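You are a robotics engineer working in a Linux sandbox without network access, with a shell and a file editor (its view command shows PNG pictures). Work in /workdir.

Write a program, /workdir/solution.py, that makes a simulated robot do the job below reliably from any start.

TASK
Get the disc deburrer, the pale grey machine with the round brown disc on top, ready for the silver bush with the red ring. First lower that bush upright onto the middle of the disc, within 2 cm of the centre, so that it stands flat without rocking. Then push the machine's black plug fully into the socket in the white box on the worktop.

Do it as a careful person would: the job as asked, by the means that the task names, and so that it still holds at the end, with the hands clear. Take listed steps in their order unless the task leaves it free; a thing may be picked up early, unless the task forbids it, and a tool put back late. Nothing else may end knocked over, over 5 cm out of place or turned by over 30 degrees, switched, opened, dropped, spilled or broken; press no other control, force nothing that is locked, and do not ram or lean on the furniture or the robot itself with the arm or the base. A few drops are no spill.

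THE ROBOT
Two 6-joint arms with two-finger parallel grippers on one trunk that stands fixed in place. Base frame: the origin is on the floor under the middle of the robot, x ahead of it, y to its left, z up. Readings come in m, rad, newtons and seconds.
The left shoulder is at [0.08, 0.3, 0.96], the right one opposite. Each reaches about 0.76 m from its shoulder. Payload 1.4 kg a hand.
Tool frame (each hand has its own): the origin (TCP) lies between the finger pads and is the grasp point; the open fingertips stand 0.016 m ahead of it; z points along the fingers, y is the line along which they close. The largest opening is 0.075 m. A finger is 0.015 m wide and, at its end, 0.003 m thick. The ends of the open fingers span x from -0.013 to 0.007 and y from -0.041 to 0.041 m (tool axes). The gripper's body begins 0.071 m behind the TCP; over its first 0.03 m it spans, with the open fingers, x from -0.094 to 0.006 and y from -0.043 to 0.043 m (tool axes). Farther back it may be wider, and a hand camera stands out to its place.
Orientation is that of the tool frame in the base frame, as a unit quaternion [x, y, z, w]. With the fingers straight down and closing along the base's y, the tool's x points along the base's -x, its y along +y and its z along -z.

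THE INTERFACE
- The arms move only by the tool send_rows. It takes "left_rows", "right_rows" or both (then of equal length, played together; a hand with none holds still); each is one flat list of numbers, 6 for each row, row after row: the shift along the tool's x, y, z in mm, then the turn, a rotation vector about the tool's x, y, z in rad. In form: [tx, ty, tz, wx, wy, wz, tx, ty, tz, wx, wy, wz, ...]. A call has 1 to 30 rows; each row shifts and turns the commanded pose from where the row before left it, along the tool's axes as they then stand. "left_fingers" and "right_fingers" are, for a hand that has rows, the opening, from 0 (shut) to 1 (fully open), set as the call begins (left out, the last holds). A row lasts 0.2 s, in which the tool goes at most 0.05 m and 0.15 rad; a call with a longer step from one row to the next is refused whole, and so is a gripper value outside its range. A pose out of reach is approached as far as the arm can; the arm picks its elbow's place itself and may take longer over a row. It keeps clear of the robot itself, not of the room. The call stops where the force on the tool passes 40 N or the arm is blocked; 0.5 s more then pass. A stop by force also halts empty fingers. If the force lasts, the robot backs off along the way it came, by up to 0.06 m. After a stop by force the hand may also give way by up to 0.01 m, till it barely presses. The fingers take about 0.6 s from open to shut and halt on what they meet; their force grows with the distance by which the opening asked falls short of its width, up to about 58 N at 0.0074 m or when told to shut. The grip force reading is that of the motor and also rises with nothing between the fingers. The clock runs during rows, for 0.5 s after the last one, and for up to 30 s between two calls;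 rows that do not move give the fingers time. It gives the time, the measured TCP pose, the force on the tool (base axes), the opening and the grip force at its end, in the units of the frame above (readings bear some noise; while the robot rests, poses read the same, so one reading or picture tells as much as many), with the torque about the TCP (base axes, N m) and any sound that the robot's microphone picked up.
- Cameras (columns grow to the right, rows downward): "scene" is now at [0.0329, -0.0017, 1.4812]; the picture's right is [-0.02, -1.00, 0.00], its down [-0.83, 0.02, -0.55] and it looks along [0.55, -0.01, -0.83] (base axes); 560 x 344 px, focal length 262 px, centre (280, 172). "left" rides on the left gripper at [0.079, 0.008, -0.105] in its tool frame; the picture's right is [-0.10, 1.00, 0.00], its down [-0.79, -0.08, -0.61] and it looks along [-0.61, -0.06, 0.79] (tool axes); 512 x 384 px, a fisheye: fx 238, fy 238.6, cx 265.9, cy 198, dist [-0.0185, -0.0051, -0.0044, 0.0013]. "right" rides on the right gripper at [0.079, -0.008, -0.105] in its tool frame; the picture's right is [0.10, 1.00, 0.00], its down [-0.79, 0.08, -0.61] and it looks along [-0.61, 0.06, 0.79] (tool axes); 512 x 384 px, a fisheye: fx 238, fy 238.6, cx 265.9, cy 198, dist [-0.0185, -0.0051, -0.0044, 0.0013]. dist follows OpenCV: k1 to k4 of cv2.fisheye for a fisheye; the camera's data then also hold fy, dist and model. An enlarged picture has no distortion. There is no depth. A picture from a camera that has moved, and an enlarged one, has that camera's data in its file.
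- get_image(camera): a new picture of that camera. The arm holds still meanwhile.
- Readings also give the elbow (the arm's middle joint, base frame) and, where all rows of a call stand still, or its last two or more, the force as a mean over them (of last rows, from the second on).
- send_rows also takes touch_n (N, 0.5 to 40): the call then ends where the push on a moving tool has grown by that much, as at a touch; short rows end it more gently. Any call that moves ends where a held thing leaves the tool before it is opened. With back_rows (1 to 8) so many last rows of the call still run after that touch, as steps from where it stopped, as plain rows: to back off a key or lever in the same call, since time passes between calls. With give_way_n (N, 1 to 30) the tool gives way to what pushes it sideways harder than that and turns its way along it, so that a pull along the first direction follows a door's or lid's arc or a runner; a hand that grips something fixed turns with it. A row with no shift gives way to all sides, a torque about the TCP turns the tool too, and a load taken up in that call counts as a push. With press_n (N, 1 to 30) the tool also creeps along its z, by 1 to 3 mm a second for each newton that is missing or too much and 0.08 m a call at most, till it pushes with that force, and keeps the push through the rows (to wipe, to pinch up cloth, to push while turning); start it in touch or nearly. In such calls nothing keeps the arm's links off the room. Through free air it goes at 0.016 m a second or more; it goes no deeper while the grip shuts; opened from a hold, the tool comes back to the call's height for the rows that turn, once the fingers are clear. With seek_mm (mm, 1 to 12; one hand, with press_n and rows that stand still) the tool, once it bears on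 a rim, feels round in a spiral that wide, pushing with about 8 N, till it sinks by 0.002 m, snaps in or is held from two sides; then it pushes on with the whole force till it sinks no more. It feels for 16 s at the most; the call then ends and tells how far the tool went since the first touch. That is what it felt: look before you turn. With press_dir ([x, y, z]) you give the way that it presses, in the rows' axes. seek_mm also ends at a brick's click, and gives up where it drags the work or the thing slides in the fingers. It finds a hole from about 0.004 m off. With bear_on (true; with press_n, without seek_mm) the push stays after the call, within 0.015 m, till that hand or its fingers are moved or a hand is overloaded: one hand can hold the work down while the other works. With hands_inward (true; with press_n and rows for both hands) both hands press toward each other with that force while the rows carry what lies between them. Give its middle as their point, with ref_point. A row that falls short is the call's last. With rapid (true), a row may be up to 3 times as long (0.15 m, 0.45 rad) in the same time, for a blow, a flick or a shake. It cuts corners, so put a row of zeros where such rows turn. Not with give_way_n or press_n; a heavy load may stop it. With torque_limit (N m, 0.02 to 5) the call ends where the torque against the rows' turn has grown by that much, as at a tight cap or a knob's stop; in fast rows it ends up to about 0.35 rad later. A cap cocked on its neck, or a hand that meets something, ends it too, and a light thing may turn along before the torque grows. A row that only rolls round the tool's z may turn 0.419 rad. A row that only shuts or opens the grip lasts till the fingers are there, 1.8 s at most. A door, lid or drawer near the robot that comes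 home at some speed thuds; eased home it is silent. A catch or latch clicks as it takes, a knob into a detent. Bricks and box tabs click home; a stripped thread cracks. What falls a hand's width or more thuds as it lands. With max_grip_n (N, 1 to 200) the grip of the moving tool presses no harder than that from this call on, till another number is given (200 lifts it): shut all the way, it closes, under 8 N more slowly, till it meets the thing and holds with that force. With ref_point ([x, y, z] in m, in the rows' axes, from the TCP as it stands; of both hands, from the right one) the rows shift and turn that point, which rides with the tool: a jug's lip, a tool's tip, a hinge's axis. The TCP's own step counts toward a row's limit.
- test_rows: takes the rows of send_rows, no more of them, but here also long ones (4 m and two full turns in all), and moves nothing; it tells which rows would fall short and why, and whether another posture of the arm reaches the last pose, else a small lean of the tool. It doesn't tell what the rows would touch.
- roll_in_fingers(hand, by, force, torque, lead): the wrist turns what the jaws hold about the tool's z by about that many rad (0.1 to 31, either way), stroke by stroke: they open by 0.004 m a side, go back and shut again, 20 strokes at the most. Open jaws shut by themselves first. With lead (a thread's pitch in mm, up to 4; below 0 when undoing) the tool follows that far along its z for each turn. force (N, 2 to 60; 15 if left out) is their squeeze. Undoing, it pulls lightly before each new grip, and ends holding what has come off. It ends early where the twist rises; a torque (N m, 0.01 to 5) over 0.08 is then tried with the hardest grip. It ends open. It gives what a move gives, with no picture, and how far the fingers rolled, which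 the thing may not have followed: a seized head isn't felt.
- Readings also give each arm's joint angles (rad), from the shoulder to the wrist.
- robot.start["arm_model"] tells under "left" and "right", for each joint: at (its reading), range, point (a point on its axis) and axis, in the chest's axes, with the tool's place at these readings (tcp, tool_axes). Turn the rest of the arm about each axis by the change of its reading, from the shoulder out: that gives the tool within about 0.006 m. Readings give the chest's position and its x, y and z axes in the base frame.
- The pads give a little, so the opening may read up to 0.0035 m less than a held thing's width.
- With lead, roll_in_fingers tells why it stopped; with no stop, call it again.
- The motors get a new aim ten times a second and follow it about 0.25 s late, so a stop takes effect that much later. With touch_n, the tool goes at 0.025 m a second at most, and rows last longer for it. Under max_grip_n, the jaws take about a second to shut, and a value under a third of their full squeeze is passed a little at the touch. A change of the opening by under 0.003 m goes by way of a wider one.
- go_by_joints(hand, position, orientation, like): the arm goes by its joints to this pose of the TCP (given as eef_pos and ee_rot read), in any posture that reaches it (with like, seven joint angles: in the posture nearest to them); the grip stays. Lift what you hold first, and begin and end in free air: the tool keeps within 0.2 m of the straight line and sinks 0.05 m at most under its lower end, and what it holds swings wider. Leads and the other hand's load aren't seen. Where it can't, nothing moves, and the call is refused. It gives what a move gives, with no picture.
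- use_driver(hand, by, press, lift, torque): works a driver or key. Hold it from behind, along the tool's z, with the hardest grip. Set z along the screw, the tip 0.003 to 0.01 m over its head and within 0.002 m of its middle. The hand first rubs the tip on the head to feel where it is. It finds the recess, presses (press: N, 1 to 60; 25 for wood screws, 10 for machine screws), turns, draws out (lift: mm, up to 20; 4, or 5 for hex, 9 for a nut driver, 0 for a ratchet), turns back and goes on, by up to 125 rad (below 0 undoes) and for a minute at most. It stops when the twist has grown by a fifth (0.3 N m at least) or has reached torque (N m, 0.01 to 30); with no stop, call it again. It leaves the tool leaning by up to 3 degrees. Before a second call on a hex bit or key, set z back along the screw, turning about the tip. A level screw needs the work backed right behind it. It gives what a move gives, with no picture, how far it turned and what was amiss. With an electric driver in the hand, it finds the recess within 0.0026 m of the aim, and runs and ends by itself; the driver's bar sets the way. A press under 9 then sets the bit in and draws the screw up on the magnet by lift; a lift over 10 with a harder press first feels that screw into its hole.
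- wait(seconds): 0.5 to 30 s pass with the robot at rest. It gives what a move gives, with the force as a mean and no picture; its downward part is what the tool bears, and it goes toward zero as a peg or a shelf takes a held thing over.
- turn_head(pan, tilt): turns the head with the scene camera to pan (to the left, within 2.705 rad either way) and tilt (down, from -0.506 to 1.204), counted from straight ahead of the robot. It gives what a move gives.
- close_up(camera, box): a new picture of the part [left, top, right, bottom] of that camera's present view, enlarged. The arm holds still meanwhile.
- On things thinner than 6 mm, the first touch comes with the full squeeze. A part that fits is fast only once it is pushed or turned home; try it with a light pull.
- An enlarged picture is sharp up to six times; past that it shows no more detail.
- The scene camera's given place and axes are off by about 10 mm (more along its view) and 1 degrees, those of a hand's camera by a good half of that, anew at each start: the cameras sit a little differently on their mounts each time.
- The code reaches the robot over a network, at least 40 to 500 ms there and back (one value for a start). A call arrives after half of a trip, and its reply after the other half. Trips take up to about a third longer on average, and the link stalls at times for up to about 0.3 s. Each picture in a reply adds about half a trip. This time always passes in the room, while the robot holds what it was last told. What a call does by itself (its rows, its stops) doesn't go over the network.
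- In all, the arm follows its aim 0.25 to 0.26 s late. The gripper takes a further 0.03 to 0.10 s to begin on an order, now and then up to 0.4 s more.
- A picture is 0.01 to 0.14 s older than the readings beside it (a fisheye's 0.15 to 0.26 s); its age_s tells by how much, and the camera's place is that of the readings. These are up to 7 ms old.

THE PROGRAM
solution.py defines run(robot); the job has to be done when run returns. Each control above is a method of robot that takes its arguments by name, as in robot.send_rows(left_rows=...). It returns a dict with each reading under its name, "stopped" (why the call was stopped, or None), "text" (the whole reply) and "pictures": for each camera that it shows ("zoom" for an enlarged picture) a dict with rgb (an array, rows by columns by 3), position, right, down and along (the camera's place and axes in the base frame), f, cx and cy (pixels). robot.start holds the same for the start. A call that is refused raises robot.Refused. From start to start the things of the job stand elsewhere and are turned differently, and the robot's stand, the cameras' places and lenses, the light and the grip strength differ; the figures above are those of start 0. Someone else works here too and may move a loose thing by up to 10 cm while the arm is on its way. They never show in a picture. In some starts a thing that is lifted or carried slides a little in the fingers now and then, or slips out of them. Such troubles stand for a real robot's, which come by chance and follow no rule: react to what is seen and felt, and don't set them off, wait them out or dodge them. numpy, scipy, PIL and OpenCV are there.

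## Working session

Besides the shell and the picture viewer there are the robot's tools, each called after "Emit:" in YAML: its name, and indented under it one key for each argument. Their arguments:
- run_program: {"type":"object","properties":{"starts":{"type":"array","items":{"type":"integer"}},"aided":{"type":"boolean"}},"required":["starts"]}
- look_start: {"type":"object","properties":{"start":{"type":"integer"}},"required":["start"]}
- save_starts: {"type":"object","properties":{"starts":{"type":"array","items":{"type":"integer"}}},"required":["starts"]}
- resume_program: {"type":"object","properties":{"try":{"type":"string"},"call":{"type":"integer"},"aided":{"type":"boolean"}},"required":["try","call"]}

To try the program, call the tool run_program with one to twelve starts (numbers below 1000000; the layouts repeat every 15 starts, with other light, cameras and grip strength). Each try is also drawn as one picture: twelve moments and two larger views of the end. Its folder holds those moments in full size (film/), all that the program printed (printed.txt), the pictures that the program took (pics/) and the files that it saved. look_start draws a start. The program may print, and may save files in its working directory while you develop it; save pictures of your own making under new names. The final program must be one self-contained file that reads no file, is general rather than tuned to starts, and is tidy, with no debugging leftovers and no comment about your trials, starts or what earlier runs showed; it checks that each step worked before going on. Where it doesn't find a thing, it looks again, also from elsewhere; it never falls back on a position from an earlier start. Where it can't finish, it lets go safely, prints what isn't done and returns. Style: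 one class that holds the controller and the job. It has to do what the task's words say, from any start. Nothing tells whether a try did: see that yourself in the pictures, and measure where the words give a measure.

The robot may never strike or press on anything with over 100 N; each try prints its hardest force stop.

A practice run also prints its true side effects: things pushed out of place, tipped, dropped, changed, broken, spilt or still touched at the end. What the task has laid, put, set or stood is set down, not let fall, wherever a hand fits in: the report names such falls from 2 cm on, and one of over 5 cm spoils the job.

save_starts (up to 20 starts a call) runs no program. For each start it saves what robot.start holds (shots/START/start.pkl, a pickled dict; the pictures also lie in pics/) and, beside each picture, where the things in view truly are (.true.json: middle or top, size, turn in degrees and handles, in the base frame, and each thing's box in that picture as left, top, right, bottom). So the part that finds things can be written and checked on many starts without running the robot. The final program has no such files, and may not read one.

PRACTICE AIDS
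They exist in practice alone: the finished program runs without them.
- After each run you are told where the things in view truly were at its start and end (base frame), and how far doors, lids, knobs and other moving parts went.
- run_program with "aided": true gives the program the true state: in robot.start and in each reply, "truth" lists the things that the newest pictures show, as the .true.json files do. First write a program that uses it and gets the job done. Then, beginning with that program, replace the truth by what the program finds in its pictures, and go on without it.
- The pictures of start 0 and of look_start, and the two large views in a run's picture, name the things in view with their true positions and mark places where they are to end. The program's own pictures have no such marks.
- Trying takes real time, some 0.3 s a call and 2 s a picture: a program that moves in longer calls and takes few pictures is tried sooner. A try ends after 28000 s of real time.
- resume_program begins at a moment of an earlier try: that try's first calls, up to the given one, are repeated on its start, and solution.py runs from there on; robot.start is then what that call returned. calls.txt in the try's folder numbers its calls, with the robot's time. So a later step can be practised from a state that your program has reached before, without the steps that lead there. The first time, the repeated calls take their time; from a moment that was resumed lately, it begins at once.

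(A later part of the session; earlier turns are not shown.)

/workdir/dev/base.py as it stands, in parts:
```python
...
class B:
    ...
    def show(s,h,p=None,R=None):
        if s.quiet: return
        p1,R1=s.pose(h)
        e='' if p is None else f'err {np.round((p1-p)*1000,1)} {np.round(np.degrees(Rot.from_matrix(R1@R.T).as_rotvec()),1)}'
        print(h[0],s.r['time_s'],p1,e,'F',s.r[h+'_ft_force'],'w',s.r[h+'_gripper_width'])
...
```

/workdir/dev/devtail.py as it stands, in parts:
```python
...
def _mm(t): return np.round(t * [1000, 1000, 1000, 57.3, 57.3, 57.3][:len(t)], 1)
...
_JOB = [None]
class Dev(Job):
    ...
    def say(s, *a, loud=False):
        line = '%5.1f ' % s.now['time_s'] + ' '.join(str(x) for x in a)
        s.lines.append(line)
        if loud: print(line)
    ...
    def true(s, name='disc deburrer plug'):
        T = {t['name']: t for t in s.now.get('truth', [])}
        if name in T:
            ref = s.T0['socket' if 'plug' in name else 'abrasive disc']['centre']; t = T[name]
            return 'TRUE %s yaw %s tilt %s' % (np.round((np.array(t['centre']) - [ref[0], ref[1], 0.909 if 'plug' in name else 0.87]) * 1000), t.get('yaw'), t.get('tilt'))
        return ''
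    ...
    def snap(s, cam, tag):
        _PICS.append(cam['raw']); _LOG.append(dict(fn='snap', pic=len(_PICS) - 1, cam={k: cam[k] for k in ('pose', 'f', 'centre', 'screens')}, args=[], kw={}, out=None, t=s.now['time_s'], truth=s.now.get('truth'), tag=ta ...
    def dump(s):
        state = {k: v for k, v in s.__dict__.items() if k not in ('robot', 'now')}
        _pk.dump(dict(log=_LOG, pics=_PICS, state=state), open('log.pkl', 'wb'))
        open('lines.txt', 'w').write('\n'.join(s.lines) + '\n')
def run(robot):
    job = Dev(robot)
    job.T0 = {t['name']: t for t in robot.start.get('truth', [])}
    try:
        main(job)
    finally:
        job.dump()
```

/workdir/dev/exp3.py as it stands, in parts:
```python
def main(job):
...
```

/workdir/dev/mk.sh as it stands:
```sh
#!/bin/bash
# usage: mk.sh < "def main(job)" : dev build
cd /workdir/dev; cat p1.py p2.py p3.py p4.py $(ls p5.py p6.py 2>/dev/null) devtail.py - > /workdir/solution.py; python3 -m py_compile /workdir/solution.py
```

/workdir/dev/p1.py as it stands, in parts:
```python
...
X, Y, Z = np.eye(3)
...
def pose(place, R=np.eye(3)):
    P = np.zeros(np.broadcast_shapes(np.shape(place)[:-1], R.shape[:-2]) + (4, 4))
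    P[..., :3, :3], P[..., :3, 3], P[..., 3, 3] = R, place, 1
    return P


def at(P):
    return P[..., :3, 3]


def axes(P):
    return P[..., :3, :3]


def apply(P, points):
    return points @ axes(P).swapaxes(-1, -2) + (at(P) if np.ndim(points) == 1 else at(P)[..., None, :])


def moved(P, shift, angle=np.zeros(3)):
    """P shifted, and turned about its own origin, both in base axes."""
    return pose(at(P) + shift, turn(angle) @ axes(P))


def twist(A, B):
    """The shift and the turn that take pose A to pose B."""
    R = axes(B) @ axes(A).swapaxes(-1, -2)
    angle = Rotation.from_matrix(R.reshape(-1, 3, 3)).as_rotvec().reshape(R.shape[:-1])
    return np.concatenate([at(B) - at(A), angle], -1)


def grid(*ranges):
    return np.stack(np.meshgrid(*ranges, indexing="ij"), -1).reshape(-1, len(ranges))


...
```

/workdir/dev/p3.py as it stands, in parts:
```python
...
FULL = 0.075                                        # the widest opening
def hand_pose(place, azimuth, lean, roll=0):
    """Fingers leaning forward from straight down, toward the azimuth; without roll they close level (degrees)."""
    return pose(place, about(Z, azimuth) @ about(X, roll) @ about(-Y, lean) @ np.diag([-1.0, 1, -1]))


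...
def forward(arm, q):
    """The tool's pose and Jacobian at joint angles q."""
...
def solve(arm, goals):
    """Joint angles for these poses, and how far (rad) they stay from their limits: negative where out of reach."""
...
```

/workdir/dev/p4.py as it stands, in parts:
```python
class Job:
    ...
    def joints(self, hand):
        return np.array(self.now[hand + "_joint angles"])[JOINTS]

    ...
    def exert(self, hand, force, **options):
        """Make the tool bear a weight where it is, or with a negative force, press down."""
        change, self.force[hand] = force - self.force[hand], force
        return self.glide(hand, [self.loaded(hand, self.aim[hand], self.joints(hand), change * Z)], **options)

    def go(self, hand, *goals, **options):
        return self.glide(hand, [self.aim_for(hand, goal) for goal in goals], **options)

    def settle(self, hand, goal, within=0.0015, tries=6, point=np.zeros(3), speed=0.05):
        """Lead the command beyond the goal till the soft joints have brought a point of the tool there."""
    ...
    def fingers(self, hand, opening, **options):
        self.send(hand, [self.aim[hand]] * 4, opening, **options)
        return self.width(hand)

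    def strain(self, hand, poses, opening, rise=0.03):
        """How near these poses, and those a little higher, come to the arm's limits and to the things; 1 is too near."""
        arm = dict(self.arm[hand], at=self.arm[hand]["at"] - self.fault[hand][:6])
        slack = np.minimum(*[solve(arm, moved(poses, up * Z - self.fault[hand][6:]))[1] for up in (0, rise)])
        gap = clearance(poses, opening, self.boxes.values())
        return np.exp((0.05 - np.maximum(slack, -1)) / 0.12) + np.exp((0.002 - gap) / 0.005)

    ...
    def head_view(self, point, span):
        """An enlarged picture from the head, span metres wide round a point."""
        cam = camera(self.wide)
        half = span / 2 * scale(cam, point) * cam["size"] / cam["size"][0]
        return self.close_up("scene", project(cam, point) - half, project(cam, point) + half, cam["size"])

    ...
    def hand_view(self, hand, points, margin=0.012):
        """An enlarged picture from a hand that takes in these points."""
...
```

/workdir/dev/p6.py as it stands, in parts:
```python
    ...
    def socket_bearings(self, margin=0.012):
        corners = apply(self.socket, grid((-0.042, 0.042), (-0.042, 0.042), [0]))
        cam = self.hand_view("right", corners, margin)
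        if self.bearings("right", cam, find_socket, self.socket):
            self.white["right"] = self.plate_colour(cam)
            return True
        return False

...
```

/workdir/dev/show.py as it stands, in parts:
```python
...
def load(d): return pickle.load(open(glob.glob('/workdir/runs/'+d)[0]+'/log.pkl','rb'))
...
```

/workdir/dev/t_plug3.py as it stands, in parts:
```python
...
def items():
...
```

```bash
cd /workdir/runs; grep -v "^ *[0-9.]* -[0-9]* True" 017_start4/lines.txt | cut -c1-150; tail -8 017_start10/lines.txt| cut -c1-150; grep -E "plug|held" 017_start8/lines.txt| cut -c1-150; cd ../dev; python3 show.py 320 '017_start4@-8:' '017_start10@-4:'
```

```text
 12.1 bearings right True 0.70 1.00 [12.1  3.6  2.6 -1.4  2.1 -1.4]
 12.1 plug head 0.83 0.93 w37 [ 88.4   9.8 -16.1] yaw 89 tilt 6 TRUE [ 89.   9. -18.] yaw 89.0 tilt 3
 12.1 plug head2 0.82 0.90 w35 [ 87.1   9.9 -14.9] yaw 90 tilt 6 TRUE [ 89.   9. -18.] yaw 89.0 tilt 3
 12.1 plan A e -0 5 45 10 cost 0.18 future 0.21 strain 0.20 next 0
 21.4 settle right True 1 [-0.4  0.1  0.2  0.   0.1  0.1] lead [-0.4  1.9 -6.3 -0.5  0.4 -0.3]
 21.4 bearings right True 0.78 0.94 [-0.6  2.3  1.   0.5 -0.1  0.1]
 21.4 plug hover 0.85 0.76 w19 [ 85.9   8.8 -16.9] yaw 90 tilt 1 TRUE [ 89.   9. -18.] yaw 89.0 tilt 3
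 28.3 settle right False 3 [ 1.9  0.4 -0.8  0.1 -0.3 -0.3] lead [-0.1 -0.8  1.6 -0.4 -0.2  0.2]
 33.6 settle right False 4 [-0.1 -0.1  2.1 -0.   0.   0.2] lead [-0.3  0.5 -1.9  0.2  0.4 -0.2]
 33.6 at TRUE [ 89.   9. -18.] yaw 89.0 tilt 3
 35.8 width 0.0362 TRUE [ 91.  12. -17.] yaw 92.0 tilt 7
 38.2 plug lifted 0.80 0.60 w16 [80.9  7.3 15.1] yaw 95 tilt 6 TRUE [80.  8. 15.] yaw 92.0 tilt 5
 38.2 held [ 0.9 -0.3 14.2] axis [997.6  -2.4  69.5] 0.0362
 38.2 prospects [0.2] [0]
 47.5 settle right True 3 [-1.8 -0.1 -0.3  0.   0.  -0.3] lead [-4.1 -3.  14.2 -0.3 -0.7  0.5]
 47.5 bearings right True 0.77 1.00 [-0.8 -0.4 -1.  -0.  -0.1  0.1]
 47.5 plug over 0.008 0.79 0.85 w23 [-0.4 -0.1 26.6] yaw 89 tilt 1 TRUE [-1.  0. 28.] yaw 88.0 tilt 1
 47.5 held [-0.1 -0.2 16.4] axis [998.6  13.3  50.9] 0.0358
 54.3 settle right False 4 [-0.3  0.2  3.   0.1 -0.2  0.2] lead [-2.1 -1.7  0.8 -0.6  0.3 -0.1]
 54.3 bearings right True 0.77 1.00 [-0.1  0.1  0.9  0.  -0.1  0. ]
 54.3 plug over 0.003 0.81 0.88 w24 [-2.7 -0.3 28. ] yaw 90 tilt 0 TRUE [-1.  0. 29.] yaw 89.0 tilt 1
 54.3 held [ 1.6 -0.9 14.6] axis [998.2  28.6  51.8] 0.0358
 63.1 settle right False 6 [-1.3 -0.2 -2.4 -0.2  0.4  0.3] lead [-1.1  0.2  6.6  0.3 -0.3  0.2]
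 63.1 pins [-1.6 -0.4  0.5] TRUE [ 0.  0. 22.] yaw 90.0 tilt 0
 82.4 TRUE [ 0. -1.  9.] yaw 90.0 tilt 3
 22.6 bearings right True 0.88 0.87 [ 0.8  2.   0.1  0.2 -0.3 -0.2]
 22.6 plug hover 0.72 0.78 w20 [ 90.4 -34.6 -17.2] yaw 116 tilt 1 TRUE [ 92. -35. -18.] yaw 114.0 tilt 2
 27.8 settle right True 2 [-0.3 -0.1 -0.2  0.  -0.1 -0.2] lead [ 0.6 -1.7 -5.3 -0.   0.4  0.4]
 32.9 settle right False 4 [-0.5  0.3 -2.2  0.2  0.2  0.3] lead [ 1.3 -1.4 -1.   0.4  0.   0. ]
 32.9 at TRUE [ 92. -35. -18.] yaw 114.0 tilt 2
 35.1 width 0.0353 TRUE [ 91. -32. -18.] yaw 113.0 tilt 3
 37.5 plug lifted 0.43 0.49 w1 [ 85.1 -34.1  29.6] yaw 84 tilt 5 TRUE [ 94. -38. -18.] yaw 119.0 tilt 1
 37.5 not taken
 12.3 plug head 0.73 0.85 w29 [ 83.9  -4.1 -16.2] yaw -133 tilt 8 TRUE [ 85.  -5. -17.] yaw -133.0 tilt 5
 12.3 plug head2 0.67 0.85 w25 [ 82.3  -4.1 -14.9] yaw -134 tilt 9 TRUE [ 85.  -5. -17.] yaw -133.0 tilt 5
 22.8 plug hover 0.68 0.82 w24 [ 84.2  -4.6 -16.6] yaw -134 tilt 6 TRUE [ 85.  -5. -17.] yaw -133.0 tilt 5
 36.3 plug lifted 0.72 0.67 w21 [78.8 -3.4 20.6] yaw -131 tilt 7 TRUE [78. -2. 20.] yaw -132.0 tilt 7
 36.3 held [ 0.7 -0.2  8.9] axis [-689.  -724.7    4.1] 0.0525
 48.2 plug over 0.008 0.69 0.49 w14 [ 5.8  9.6 22.4] yaw 173 tilt 2 TRUE [ 9.  6. 21.] yaw 172.0 tilt 1
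 48.2 held [-0.1  0.4 11.5] axis [-589.  -807.1   41. ] 0.0525
 48.2 plug over 0.003 0.67 0.49 w13 [ 5.6  9.5 22.4] yaw 174 tilt 2 TRUE [ 9.  6. 21.] yaw 172.0 tilt 1
 48.2 held [ 0.   0.  11.3] axis [-604.6 -795.6   37.6] 0.0525
```

View /workdir/dev/t.png

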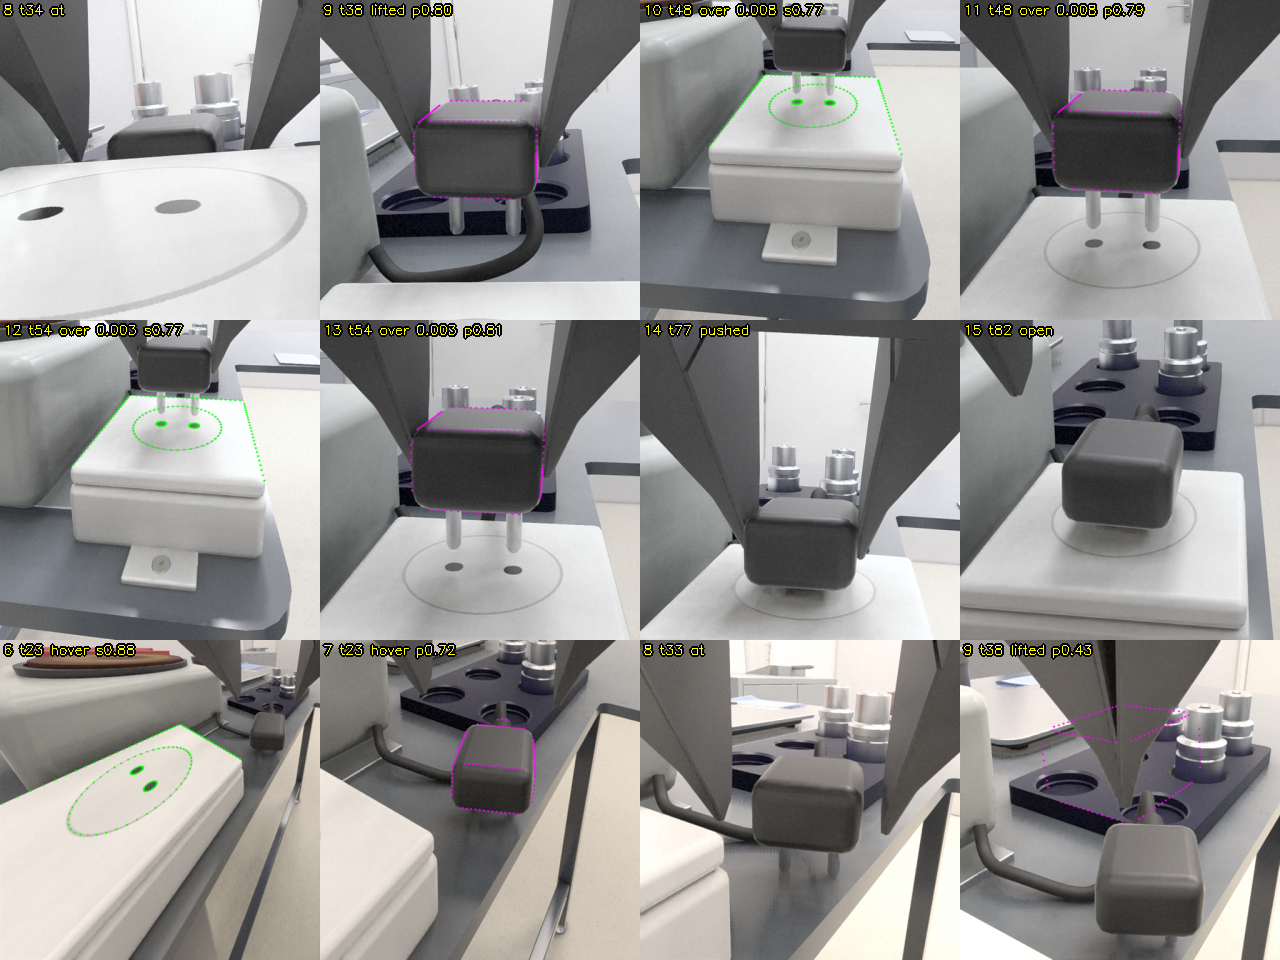

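```bash
cd /workdir/dev; python3 - <<'E'
s=open('devtail.py').read()
a=s.index('def run(robot):')
s=s[:a]+'''import copy as _cp
class _Counted:
    def __init__(s, robot): s.r = robot; s.n = 0; s.start = robot.start; s.Refused = robot.Refused; s.shots = {}
    def __getattr__(s, name):
        f = getattr(s.r, name)
        def g(**k):
            if _JOB[0] is not None:
                s.shots[s.n] = _cp.deepcopy({k: v for k, v in _JOB[0].__dict__.items() if k not in ('robot', 'now', 'lines', 'moves', 'wide', 'fisheye')})
            s.n += 1
            return f(**k)
        return g
def run(robot):
    robot = _Counted(robot)
    if 'RESUME' in globals():
        old = _pk.load(open('/workdir/runs/%s/log.pkl' % RESUME[0], 'rb'))
        job = Dev.__new__(Dev); job.__dict__.update(old['state']); job.__dict__.update(old['state'].get('shots', {}).get(RESUME[1], {}))
        job.robot, job.now, job.lines, job.moves = robot, dict(old['state'].get('last', {}), **robot.start), [], []; _JOB[0] = job; job.shots = None; job.last = None
        robot.n = RESUME[1]
    else:
        job = Dev(robot)
        job.T0 = {t['name']: t for t in robot.start.get('truth', [])}
    try:
        main(job)
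    finally:
        job.shots = robot.shots; job.last = {k: v for k, v in job.now.items() if k != 'pictures'}
        job.dump()
'''
s=s.replace("line = '%5.1f ' % s.now['time_s']","line = '%3d %5.1f ' % (s.robot.n, s.now['time_s'])")
open('devtail.py','w').write(s)
E
cat > t_stick.py <<'E'
exec(open('/workdir/dev/show.py').read().split("if __name__")[0])
np.set_printoptions(precision=0)
L=load(sys.argv[1]); st=L['state']; prev=None
for hand,aim,read,where,q,f,w,t in st['moves'][int(sys.argv[2]):int(sys.argv[3])]:
    J=forward(st['arm'][hand],q)[1]; lead=np.linalg.solve(J,twist(read,aim))
    if prev is not None: print('%5.1f'%t,'dq',' '.join('%5.1f'%v for v in (q-prev)*1000),' lead',' '.join('%5.1f'%v for v in lead*1000))
    prev=q
E
python3 t_stick.py 017_start4 3 32
```

```text
 21.4 dq   6.0   6.0  26.0 -19.0  10.0   2.0  lead   6.4  10.3   1.0  -2.2  12.7   2.5
 26.0 dq   0.0   1.0  96.0 -89.0   7.0   0.0  lead   3.4   6.3  -2.0  -3.2  12.7  -3.1
 27.2 dq   0.0   0.0   0.0   1.0   4.0  -3.0  lead   0.9   1.3  -2.4  -5.6   7.3  -5.8
 28.3 dq  -4.0   0.0  -3.0 -10.0   0.0   0.0  lead   0.2  -3.6   0.5   1.6   2.6  -8.6
 30.1 dq   0.0   2.0  69.0 -70.0  -2.0  -9.0  lead  -0.2  -1.7  19.1 -16.5  -1.6  -2.9
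 31.3 dq   0.0   0.0  30.0 -29.0  -3.0   2.0  lead   0.1   1.8   2.5  -0.0  -2.2  -0.0
 32.5 dq   0.0   0.0   0.0   1.0   1.0   0.0  lead  -0.7   3.2  -9.6  11.7  -5.0   2.6
 33.6 dq   0.0   0.0 -19.0  19.0  -5.0   0.0  lead  -0.0   4.9  -3.8   3.8  -1.9   6.1
 35.8 dq   0.0   0.0  -4.0   6.0   2.0   3.0  lead   0.2   5.5  -0.9   0.3  -3.4   2.6
 38.2 dq  -2.0   4.0 -167.0 220.0  -4.0   0.0  lead   1.2  -6.0 -15.4 -33.8   3.5   1.4
 43.8 dq  84.0 -285.0 424.0 -82.0 158.0  68.0  lead   7.5 -31.0   5.9  31.9  11.2   3.9
 45.2 dq  11.0 -23.0  10.0  26.0  14.0   9.0  lead   5.0 -39.1  12.6  23.4   8.9  -1.9
 46.4 dq   0.0  -5.0   6.0   0.0   0.0   0.0  lead   1.6 -41.0  12.9  16.8   5.1  -7.8
 47.5 dq  -2.0  -7.0  10.0  -9.0   0.0   0.0  lead  -0.6 -34.5   2.1  19.9   1.0 -13.7
 50.5 dq   0.0  -2.0   4.0  -2.0   0.0 -28.0  lead   1.1 -24.0  -8.8  25.3   1.6 -10.6
 51.7 dq   2.0   2.0   0.0   0.0   0.0   0.0  lead   2.3 -14.2 -18.2  29.3   3.0  -8.0
 52.9 dq   1.0   4.0 -25.0  18.0   0.0   2.0  lead   1.2  -8.9  -2.9  15.2   4.6  -5.5
 54.3 dq  -1.0   0.0  14.0 -12.0   0.0   0.0  lead   1.3  -3.7  -1.4  13.4   7.6  -2.5
 57.2 dq  -2.0  10.0   0.0  -2.0  -2.0  -5.0  lead   0.0  -2.0  -4.9   6.4   0.9  -9.3
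 58.4 dq   0.0   4.0  -5.0  -9.0   0.0  -2.0  lead  -0.5  -4.4  -1.5   5.9  -4.5 -14.8
 59.6 dq   0.0   0.0   0.0   0.0  -2.0 -11.0  lead  -1.9  -7.6   2.7   6.3 -11.7 -11.9
 60.7 dq  -2.0   0.0   0.0   0.0  -9.0   2.0  lead  -0.0 -10.1   6.0   8.0  -8.2  -7.3
 61.9 dq   0.0   0.0   7.0  -2.0   0.0   0.0  lead   0.5 -11.4   1.1   9.7  -5.3  -4.8
 63.1 dq   0.0   0.0  -2.0   4.0   0.0   0.0  lead   0.1 -12.8  -3.0   8.1  -3.5  -1.0
 64.7 dq   2.0   0.0   5.0   0.0   2.0   4.0  lead  -0.1  -0.3  -1.7  36.5  -5.6  -4.5
 66.2 dq  -2.0   1.0   6.0  -7.0  -2.0  -2.0  lead   1.0   9.3   5.5  66.1  -7.4  -4.2
 68.2 dq   2.0   9.0   0.0   0.0   0.0   3.0  lead   0.2  19.4  21.6 100.5 -12.1  -8.6
 70.1 dq   0.0   4.0   1.0   0.0   0.0   0.0  lead   0.4  34.7  30.8 139.9 -15.4  -7.6
```

```bash
cd /workdir/dev; cat > exp4.py <<'E'
RESUME=('017_start4',55)
def main(job):
    h='right'; job.force[h]=0.0
    job.go(h,moved(job.where(h),0.04*Z),speed=0.06); job.fingers(h,0)
    az,lean=grid(np.arange(-20,41,5),np.arange(10,60,5)).T
    tip=np.array([0.005,0,0.016])
    P=hand_pose(at(job.socket)+0.03*Z,az,lean)@pose(-tip)
    c=job.strain(h,P,0.0)+(lean/70)**2; g=P[c.argmin()]; job.say('az lean',az[c.argmin()],lean[c.argmin()],c.min(),loud=True)
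    job.go(h,moved(g,0.012*Z),speed=0.06); job.socket_bearings(); job.settle(h,moved(g,0.008*Z),0.002,3,tip)
    job.go(h,g,speed=0.03)
    for f in (-3,-8,-14,-18,-22,-26,-30,-34):
        ok=job.exert(h,f,speed=0.05)
        job.say(f,ok,'tip',_mm(apply(job.where(h),tip)-at(job.socket)),job.now['right_ft_force'],job.true(),loud=True)
        if f in(-3,-22,-34): job.snap(job.hand_view(h,at(job.socket)+0.02*Z,0.05),'pushed')
        if not ok: break
    job.exert(h,0,speed=0.08); job.go(h,moved(g,0.02*Z),speed=0.06); job.say(job.true(),loud=True)
    job.snap(job.hand_view(h,at(job.socket)+0.02*Z,0.05),'open')
E
bash mk.sh < exp4.py
```

```text
(no output)
```

Emit:
resume_program:
  try: "runs/017_start4"
  call: 55
  aided: true

```text
start 4: the program ran to its end; ended at 108 s after 17 calls; force stops 0; side effects: none; picture: runs/018_start4/film.png
truly, at the start (base frame, m): red-ringed short bush middle [0.515, 0.197, 0.899], turned 65.0 degrees; abrasive disc middle [0.597, 0.05, 0.961], turned to 0.0 degrees (shut 0.0, open 360.0); disc deburrer plug middle [0.646, -0.088, 0.891], turned 89.0 degrees; socket middle [0.557, -0.097, 0.898], turned 90.0 degrees; reject bin middle [0.64, 0.31, 0.915], turned 90.0 degrees; suction head middle [0.595, -0.48, 0.89], turned 90.0 degrees; vent button middle [0.595, -0.48, 0.922], slid to -0.0 (shut 0.0, open 0.003); disc deburrer cord middle [0.66, -0.081, 0.886]; black nest plate middle [0.499, -0.687, 0.8], turned 90.0 degrees
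truly, at the end (base frame, m): red-ringed short bush middle [0.515, 0.197, 0.899], turned 65.0 degrees; abrasive disc middle [0.597, 0.05, 0.961], turned to 0.0 degrees (shut 0.0, open 360.0); disc deburrer plug middle [0.557, -0.097, 0.912], turned 90.0 degrees; socket middle [0.557, -0.097, 0.898], turned 90.0 degrees; disc deburrer cord middle [0.618, -0.08, 0.895]; reject bin middle [0.64, 0.31, 0.915], turned 90.0 degrees; machined bush middle [0.8, -0.092, 0.902], turned 90.0 degrees; finished part carrier middle [0.8, -0.06, 0.876], turned 90.0 degrees; machined bush middle [0.868, -0.092, 0.902], turned 90.0 degrees; machined bush middle [0.868, -0.027, 0.902], turned 90.0 degrees; square cover plate middle [0.876, -0.26, 0.871], turned 86.0 degrees; suction head middle [0.595, -0.48, 0.89], turned 90.0 degrees; parts scale middle [0.87, 0.14, 0.879], turned 90.0 degrees; square cover plate middle [0.878, -0.365, 0.871], turned 91.0 degrees
truly, parts that move: abrasive disc turns from 0 (shut) to 360 (open) degrees: 0 at the start, 0 to 0 on the way, 0 at the end; vent button slides from 0 (shut) to 3 (open) mm: -0 at the start, -0 to -0 on the way, -0 at the end
 57  86.3 az lean 20 30 0.22273489813254185
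 62  93.8 -3 True tip [ 1.2  1.1 30.9] [5.0, 2.3, 6.1] TRUE [0. 0. 8.] yaw 90.0 tilt 2
 64  96.1 -8 True tip [ 0.7  1.2 29.3] [0.3, 1.6, 7.1] TRUE [0. 0. 8.] yaw 90.0 tilt 2
 65  98.3 -14 True tip [-0.2  0.5 26.8] [-4.6, -2.3, 13.0] TRUE [0. 0. 8.] yaw 90.0 tilt 2
 66 100.1 -18 True tip [-1.   1.2 24.1] [-4.5, -1.9, 17.4] TRUE [0. 0. 8.] yaw 90.0 tilt 1
 67 101.9 -22 True tip [-1.8  1.2 20. ] [-1.5, 0.0, 24.1] TRUE [0. 0. 7.] yaw 90.0 tilt 1
 69 104.3 SEND right False stopped in row 5 (right hand): the arm was blocked (hand on something outside); the commanded pose is now the measured one ['heard: snap', 'stopped in row 5 (right hand): the arm was blocked (hand on something outside); the commanded pose is now the measured one']
 69 104.3 -26 False tip [ 5.1  4.9 25.3] [0.5, 0.7, 5.6] TRUE [0. 0. 3.] yaw 90.0 tilt 2
 71 107.2 TRUE [0. 0. 3.] yaw 90.0 tilt 2
```

```bash
cd /workdir/dev
cat > exp4.py <<'E'
RESUME=('018_start4',66)
def main(job):
    h='right'; tip=np.array([0.005,0,0.016])
    def show(k): job.say(k,'tip',_mm(apply(job.where(h),tip)-at(job.socket)),'lead',_mm(twist(job.read(h),job.aim[h])),job.now['right_ft_force'],job.now.get('heard'),job.true(),loud=True)
    show('start')
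    down=(-Z@axes(job.read(h))).tolist()
    r=job.robot.send_rows(right_rows=[0]*30,press_n=30,press_dir=down); job.now.update(r); show('press'); print([l for l in r['text'].split('\n') if not l.startswith(('left','chest','head ','truth'))])
    job.aim[h]=job.read(h); job.force[h]=0
    r=job.robot.wait(seconds=1); job.now.update(r); show('wait')
    for f in (-10,-20,-23,-26,-29,-32,-35):
        ok=job.exert(h,f,speed=0.05); show(f)
        if not ok: break
E
bash mk.sh < exp4.py
```

```text
(no output)
```

Emit:
resume_program:
  try: "runs/018_start4"
  call: 66
  aided: true

```text
start 4: the program ran to its end; ended at 106 s after 3 calls; force stops 0; side effects: deburrer plug is still touched; picture: runs/019_start4/film.png
truly, at the start (base frame, m): red-ringed short bush middle [0.515, 0.197, 0.899], turned 65.0 degrees; abrasive disc middle [0.597, 0.05, 0.961], turned to 0.0 degrees (shut 0.0, open 360.0); disc deburrer plug middle [0.646, -0.088, 0.891], turned 89.0 degrees; socket middle [0.557, -0.097, 0.898], turned 90.0 degrees; reject bin middle [0.64, 0.31, 0.915], turned 90.0 degrees; suction head middle [0.595, -0.48, 0.89], turned 90.0 degrees; vent button middle [0.595, -0.48, 0.922], slid to -0.0 (shut 0.0, open 0.003); disc deburrer cord middle [0.66, -0.081, 0.886]; black nest plate middle [0.499, -0.687, 0.8], turned 90.0 degrees
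truly, at the end (base frame, m): red-ringed short bush middle [0.515, 0.197, 0.899], turned 65.0 degrees; abrasive disc middle [0.597, 0.05, 0.961], turned to 0.0 degrees (shut 0.0, open 360.0); disc deburrer plug middle [0.557, -0.097, 0.914], turned 90.0 degrees; socket middle [0.557, -0.097, 0.898], turned 90.0 degrees; disc deburrer cord middle [0.618, -0.08, 0.895]; reject bin middle [0.64, 0.31, 0.915], turned 90.0 degrees; machined bush middle [0.8, -0.092, 0.902], turned 90.0 degrees; finished part carrier middle [0.8, -0.06, 0.876], turned 90.0 degrees; machined bush middle [0.868, -0.092, 0.902], turned 90.0 degrees; machined bush middle [0.868, -0.027, 0.902], turned 90.0 degrees; square cover plate middle [0.876, -0.26, 0.871], turned 86.0 degrees; suction head middle [0.595, -0.48, 0.89], turned 90.0 degrees; parts scale middle [0.87, 0.14, 0.879], turned 90.0 degrees; square cover plate middle [0.878, -0.365, 0.871], turned 91.0 degrees
truly, parts that move: abrasive disc turns from 0 (shut) to 360 (open) degrees: 0 at the start, 0 to 0 on the way, 0 at the end; vent button slides from 0 (shut) to 3 (open) mm: -0 at the start, -0 to -0 on the way, -0 at the end
 66 100.1 start tip [-0.9  1.1 24.1] lead [-49.8 -22.5 -90.5  -7.3  17.1  -0.1] [-4.9, -1.0, 17.3] snap TRUE [0. 0. 8.] yaw 90.0 tilt 1
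 67 101.9 press tip [-0.4  1.9 19.6] lead [-49.8 -23.1 -86.   -8.1  18.9  -0.2] [-2.0, -0.2, 24.7] snap TRUE [0. 0. 6.] yaw 90.0 tilt 2
['time_s: 101.9', 'right_eef_pos: [0.5543, -0.0962, 0.9468]', 'right_ee_rot: [-0.176, 0.945, 0.062, 0.267]', 'right_ft_force: [-2.0, -0.2, 24.7]', 'right_mean force: [-1.25, -0.05, 22.95]', 'right_wrist_torque: [-0.11, 0.0, -0.04]', 'right_gripper_width: 0.0', 'right_gripper_force: 38.1', 'right_joint angles: [0.386, 0.717, 0.0, 1.031, 0.836, 1.557, 0.023]', 'right_elbow: [0.239, -0.227, 1.1589]', "right joints allow a turn about the tool's z of: [2.094, -2.094]"]
 68 103.6 wait tip [-0.4  1.9 19.5] lead [0.  0.  0.1 0.  0.  0. ] [-3.7, -1.2, 24.2] snap TRUE [0. 0. 6.] yaw 90.0 tilt 2
 69 106.0 SEND right False stopped in row 8 (right hand): the arm was blocked (hand on something outside); the commanded pose is now the measured one ['stopped in row 8 (right hand): the arm was blocked (hand on something outside); the commanded pose is now the measured one']
 69 106.0 -10 tip [ 2.2  4.1 27. ] lead [0. 0. 0. 0. 0. 0.] [-5.5, -1.3, 2.5] snap TRUE [0. 0. 5.] yaw 90.0 tilt 2
```

```bash
cd /workdir/dev; cat > exp4.py <<'E'
RESUME=('018_start4',66)
def main(job):
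    h='right'; tip=np.array([0.005,0,0.016])
    def show(k):
        J=forward(job.arm[h],job.joints(h))[1]
        job.say(k,'tip',_mm(apply(job.where(h),tip)-at(job.socket)),'lead',_mm(twist(job.read(h),job.aim[h])),job.now['right_ft_force'],job.now.pop('heard',''),job.true()[:22],loud=True)
    job.now.pop('heard','')
    for f in (-20,-22,-24,-25,-26,-27,-28,-29,-30,-32,-34,-36,-38):
        ok=job.exert(h,f,speed=0.05); show(f)
        if not ok: break
    job.exert(h,0,speed=0.1); job.exert(h,-15,speed=0.1); show('again')
    for k in range(3):
        down=(-Z@axes(job.read(h))).tolist()
        r=job.robot.send_rows(right_rows=[0]*90,press_n=30,press_dir=down); job.now.update(r); show('press'); print(r['stopped'],r.get('right_mean force'))
E
bash mk.sh < exp4.py
```

```text
(no output)
```

Emit:
resume_program:
  try: "runs/018_start4"
  call: 66
  aided: true

```text
start 4: the program ran to its end; ended at 126 s after 13 calls; force stops 0; side effects: deburrer plug is still touched; deburrer cord is still touched; picture: runs/020_start4/film.png
truly, at the start (base frame, m): red-ringed short bush middle [0.515, 0.197, 0.899], turned 65.0 degrees; abrasive disc middle [0.597, 0.05, 0.961], turned to 0.0 degrees (shut 0.0, open 360.0); disc deburrer plug middle [0.646, -0.088, 0.891], turned 89.0 degrees; socket middle [0.557, -0.097, 0.898], turned 90.0 degrees; reject bin middle [0.64, 0.31, 0.915], turned 90.0 degrees; suction head middle [0.595, -0.48, 0.89], turned 90.0 degrees; vent button middle [0.595, -0.48, 0.922], slid to -0.0 (shut 0.0, open 0.003); disc deburrer cord middle [0.66, -0.081, 0.886]; black nest plate middle [0.499, -0.687, 0.8], turned 90.0 degrees
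truly, at the end (base frame, m): red-ringed short bush middle [0.515, 0.197, 0.899], turned 65.0 degrees; abrasive disc middle [0.597, 0.05, 0.961], turned to 0.0 degrees (shut 0.0, open 360.0); disc deburrer plug middle [0.557, -0.097, 0.914], turned 90.0 degrees; socket middle [0.557, -0.097, 0.898], turned 90.0 degrees; disc deburrer cord middle [0.618, -0.081, 0.894]; machined bush middle [0.8, -0.092, 0.902], turned 90.0 degrees; finished part carrier middle [0.8, -0.06, 0.876], turned 90.0 degrees; reject bin middle [0.64, 0.31, 0.915], turned 90.0 degrees; machined bush middle [0.868, -0.092, 0.902], turned 90.0 degrees; machined bush middle [0.868, -0.027, 0.902], turned 90.0 degrees; square cover plate middle [0.876, -0.26, 0.871], turned 86.0 degrees; parts scale middle [0.87, 0.14, 0.879], turned 90.0 degrees; square cover plate middle [0.878, -0.365, 0.871], turned 91.0 degrees; suction head middle [0.595, -0.48, 0.89], turned 90.0 degrees
truly, parts that move: abrasive disc turns from 0 (shut) to 360 (open) degrees: 0 at the start, 0 to 0 on the way, 0 at the end; vent button slides from 0 (shut) to 3 (open) mm: -0 at the start, -0 to -0 on the way, -0 at the end
 67 101.5 -20 tip [-0.4  1.2 25.1] lead [-45.2 -20.5 -80.6  -6.7  15.4   0.1] [-1.1, -0.1, 17.2]  TRUE [0. 0. 7.] yaw 90
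 68 102.8 -22 tip [-0.9  1.5 24.1] lead [-50.1 -23.  -90.3  -7.5  17.3  -0. ] [-2.1, -1.3, 18.1]  TRUE [0. 0. 7.] yaw 90
 69 104.2 -24 tip [-1.7  1.2 21.1] lead [-54.7 -25.1 -97.9  -8.1  18.7  -0.1] [-2.6, -0.9, 21.2]  TRUE [0. 0. 7.] yaw 90
 70 105.3 -25 tip [-1.9  0.7 20.7] lead [ -57.1  -25.7 -102.7   -8.5   19.6   -0. ] [-2.9, -1.1, 23.0]  TRUE [0. 0. 7.] yaw 90
 71 106.5 -26 tip [-1.9  1.2 19.5] lead [ -59.7  -27.2 -106.7   -8.7   20.3   -0.1] [-2.8, -0.7, 24.9]  TRUE [0. 0. 6.] yaw 90
 72 107.7 -27 tip [-1.8  1.2 15.5] lead [ -62.6  -28.4 -107.9   -9.    20.7   -0.2] [-5.4, -1.8, 24.0]  TRUE [0. 0. 6.] yaw 90
 73 108.9 -28 tip [-1.9  1.2 13.9] lead [ -65.1  -29.6 -111.5   -9.1   21.4   -0.1] [-3.2, -0.9, 26.6]  TRUE [0. 0. 6.] yaw 90
 74 110.3 SEND right False stopped in row 2 (right hand): the arm was blocked (hand on something outside); the commanded pose is now the measured one ['stopped in row 2 (right hand): the arm was blocked (hand on something outside); the commanded pose is now the measured one']
 74 110.3 -29 tip [ 5.3  5.3 28.5] lead [0. 0. 0. 0. 0. 0.] [0.6, 0.2, 3.8]  TRUE [0. 0. 6.] yaw 90
 76 113.9 again tip [ 2.9  3.6 23.6] lead [-42.5 -17.5 -69.5  -6.2  14.7  -0.1] [-3.8, -1.1, 14.5]  TRUE [0. 0. 6.] yaw 90
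 77 118.1 press tip [ 9.7  7.2 28.3] lead [-47.2 -20.1 -74.3  -9.1  21.5  -0.1] [-0.7, -1.0, 2.3]  TRUE [0. 0. 6.] yaw 90
stopped in row 15 (right hand): the arm was blocked (hand on something outside); the commanded pose is now the measured one [-1.08, -0.03, 24.59]
 78 121.9 press tip [42.6 19.2  4.1] lead [-77.3 -30.8 -49.6 -12.8  31.5  -0.1] [0.1, -1.1, 10.9]  TRUE [0. 0. 5.] yaw 90
None [0.06, 0.2, 12.89]
 79 125.8 press tip [56.5 25.9 -8.5] lead [-89.1 -36.4 -36.2 -16.3  39.4   0.3] [-8.7, -4.2, 24.8]  TRUE [0. 0. 5.] yaw 90
None [-3.84, -1.34, 18.86]
```

```bash
cd /workdir/dev; cat > exp4.py <<'E'
RESUME=('018_start4',66)
def main(job):
    h='right'
    job.exert(h,0,speed=0.1); job.go(h,moved(job.where(h),0.04*Z)); job.fingers(h,FULL)
    S=at(job.socket)
    job.go(h,hand_pose(S+[-0.0,-0.03,0.07],75,55)); job.snap(job.hand_view(h,S+[0.02,0,0.01],0.055),'side'); job.say(job.true(),loud=True)
    job.go(h,hand_pose(S+[-0.0,-0.05,0.035],75,60)); job.snap(job.hand_view(h,S+[0.02,0,0.01],0.055),'side')
    job.go(h,hand_pose(S+[-0.08,-0.15,0.12],45,45)); job.snap(job.head_view(S+0.03*X,0.2),'head')
E
bash mk.sh < exp4.py
```

```text
(no output)
```

Emit:
resume_program:
  try: "runs/018_start4"
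  call: 66
  aided: true

```text
start 4: the program ran to its end; ended at 116 s after 9 calls; force stops 0; side effects: none; picture: runs/021_start4/film.png
truly, at the start (base frame, m): red-ringed short bush middle [0.515, 0.197, 0.899], turned 65.0 degrees; abrasive disc middle [0.597, 0.05, 0.961], turned to 0.0 degrees (shut 0.0, open 360.0); disc deburrer plug middle [0.646, -0.088, 0.891], turned 89.0 degrees; socket middle [0.557, -0.097, 0.898], turned 90.0 degrees; reject bin middle [0.64, 0.31, 0.915], turned 90.0 degrees; suction head middle [0.595, -0.48, 0.89], turned 90.0 degrees; vent button middle [0.595, -0.48, 0.922], slid to -0.0 (shut 0.0, open 0.003); disc deburrer cord middle [0.66, -0.081, 0.886]; black nest plate middle [0.499, -0.687, 0.8], turned 90.0 degrees
truly, at the end (base frame, m): red-ringed short bush middle [0.515, 0.197, 0.899], turned 65.0 degrees; abrasive disc middle [0.597, 0.05, 0.961], turned to 0.0 degrees (shut 0.0, open 360.0); disc deburrer plug middle [0.557, -0.097, 0.916], turned 90.0 degrees; socket middle [0.557, -0.097, 0.898], turned 90.0 degrees; reject bin middle [0.64, 0.31, 0.915], turned 90.0 degrees; disc deburrer cord middle [0.617, -0.08, 0.896]; suction head middle [0.595, -0.48, 0.89], turned 90.0 degrees; machined bush middle [0.8, -0.092, 0.902], turned 90.0 degrees; finished part carrier middle [0.8, -0.06, 0.876], turned 90.0 degrees; square cover plate middle [0.876, -0.26, 0.871], turned 86.0 degrees; machined bush middle [0.868, -0.092, 0.902], turned 90.0 degrees; square cover plate middle [0.878, -0.365, 0.871], turned 91.0 degrees
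truly, parts that move: abrasive disc turns from 0 (shut) to 360 (open) degrees: 0 at the start, 0 to 0 on the way, 0 at the end; vent button slides from 0 (shut) to 3 (open) mm: -0 at the start, -0 to -0 on the way, -0 at the end
 71 110.4 TRUE [0. 0. 7.] yaw 90.0 tilt 1
```

```bash
cd /workdir/dev; python3 show.py 430 '021_start4'
```

```text
(no output)
```

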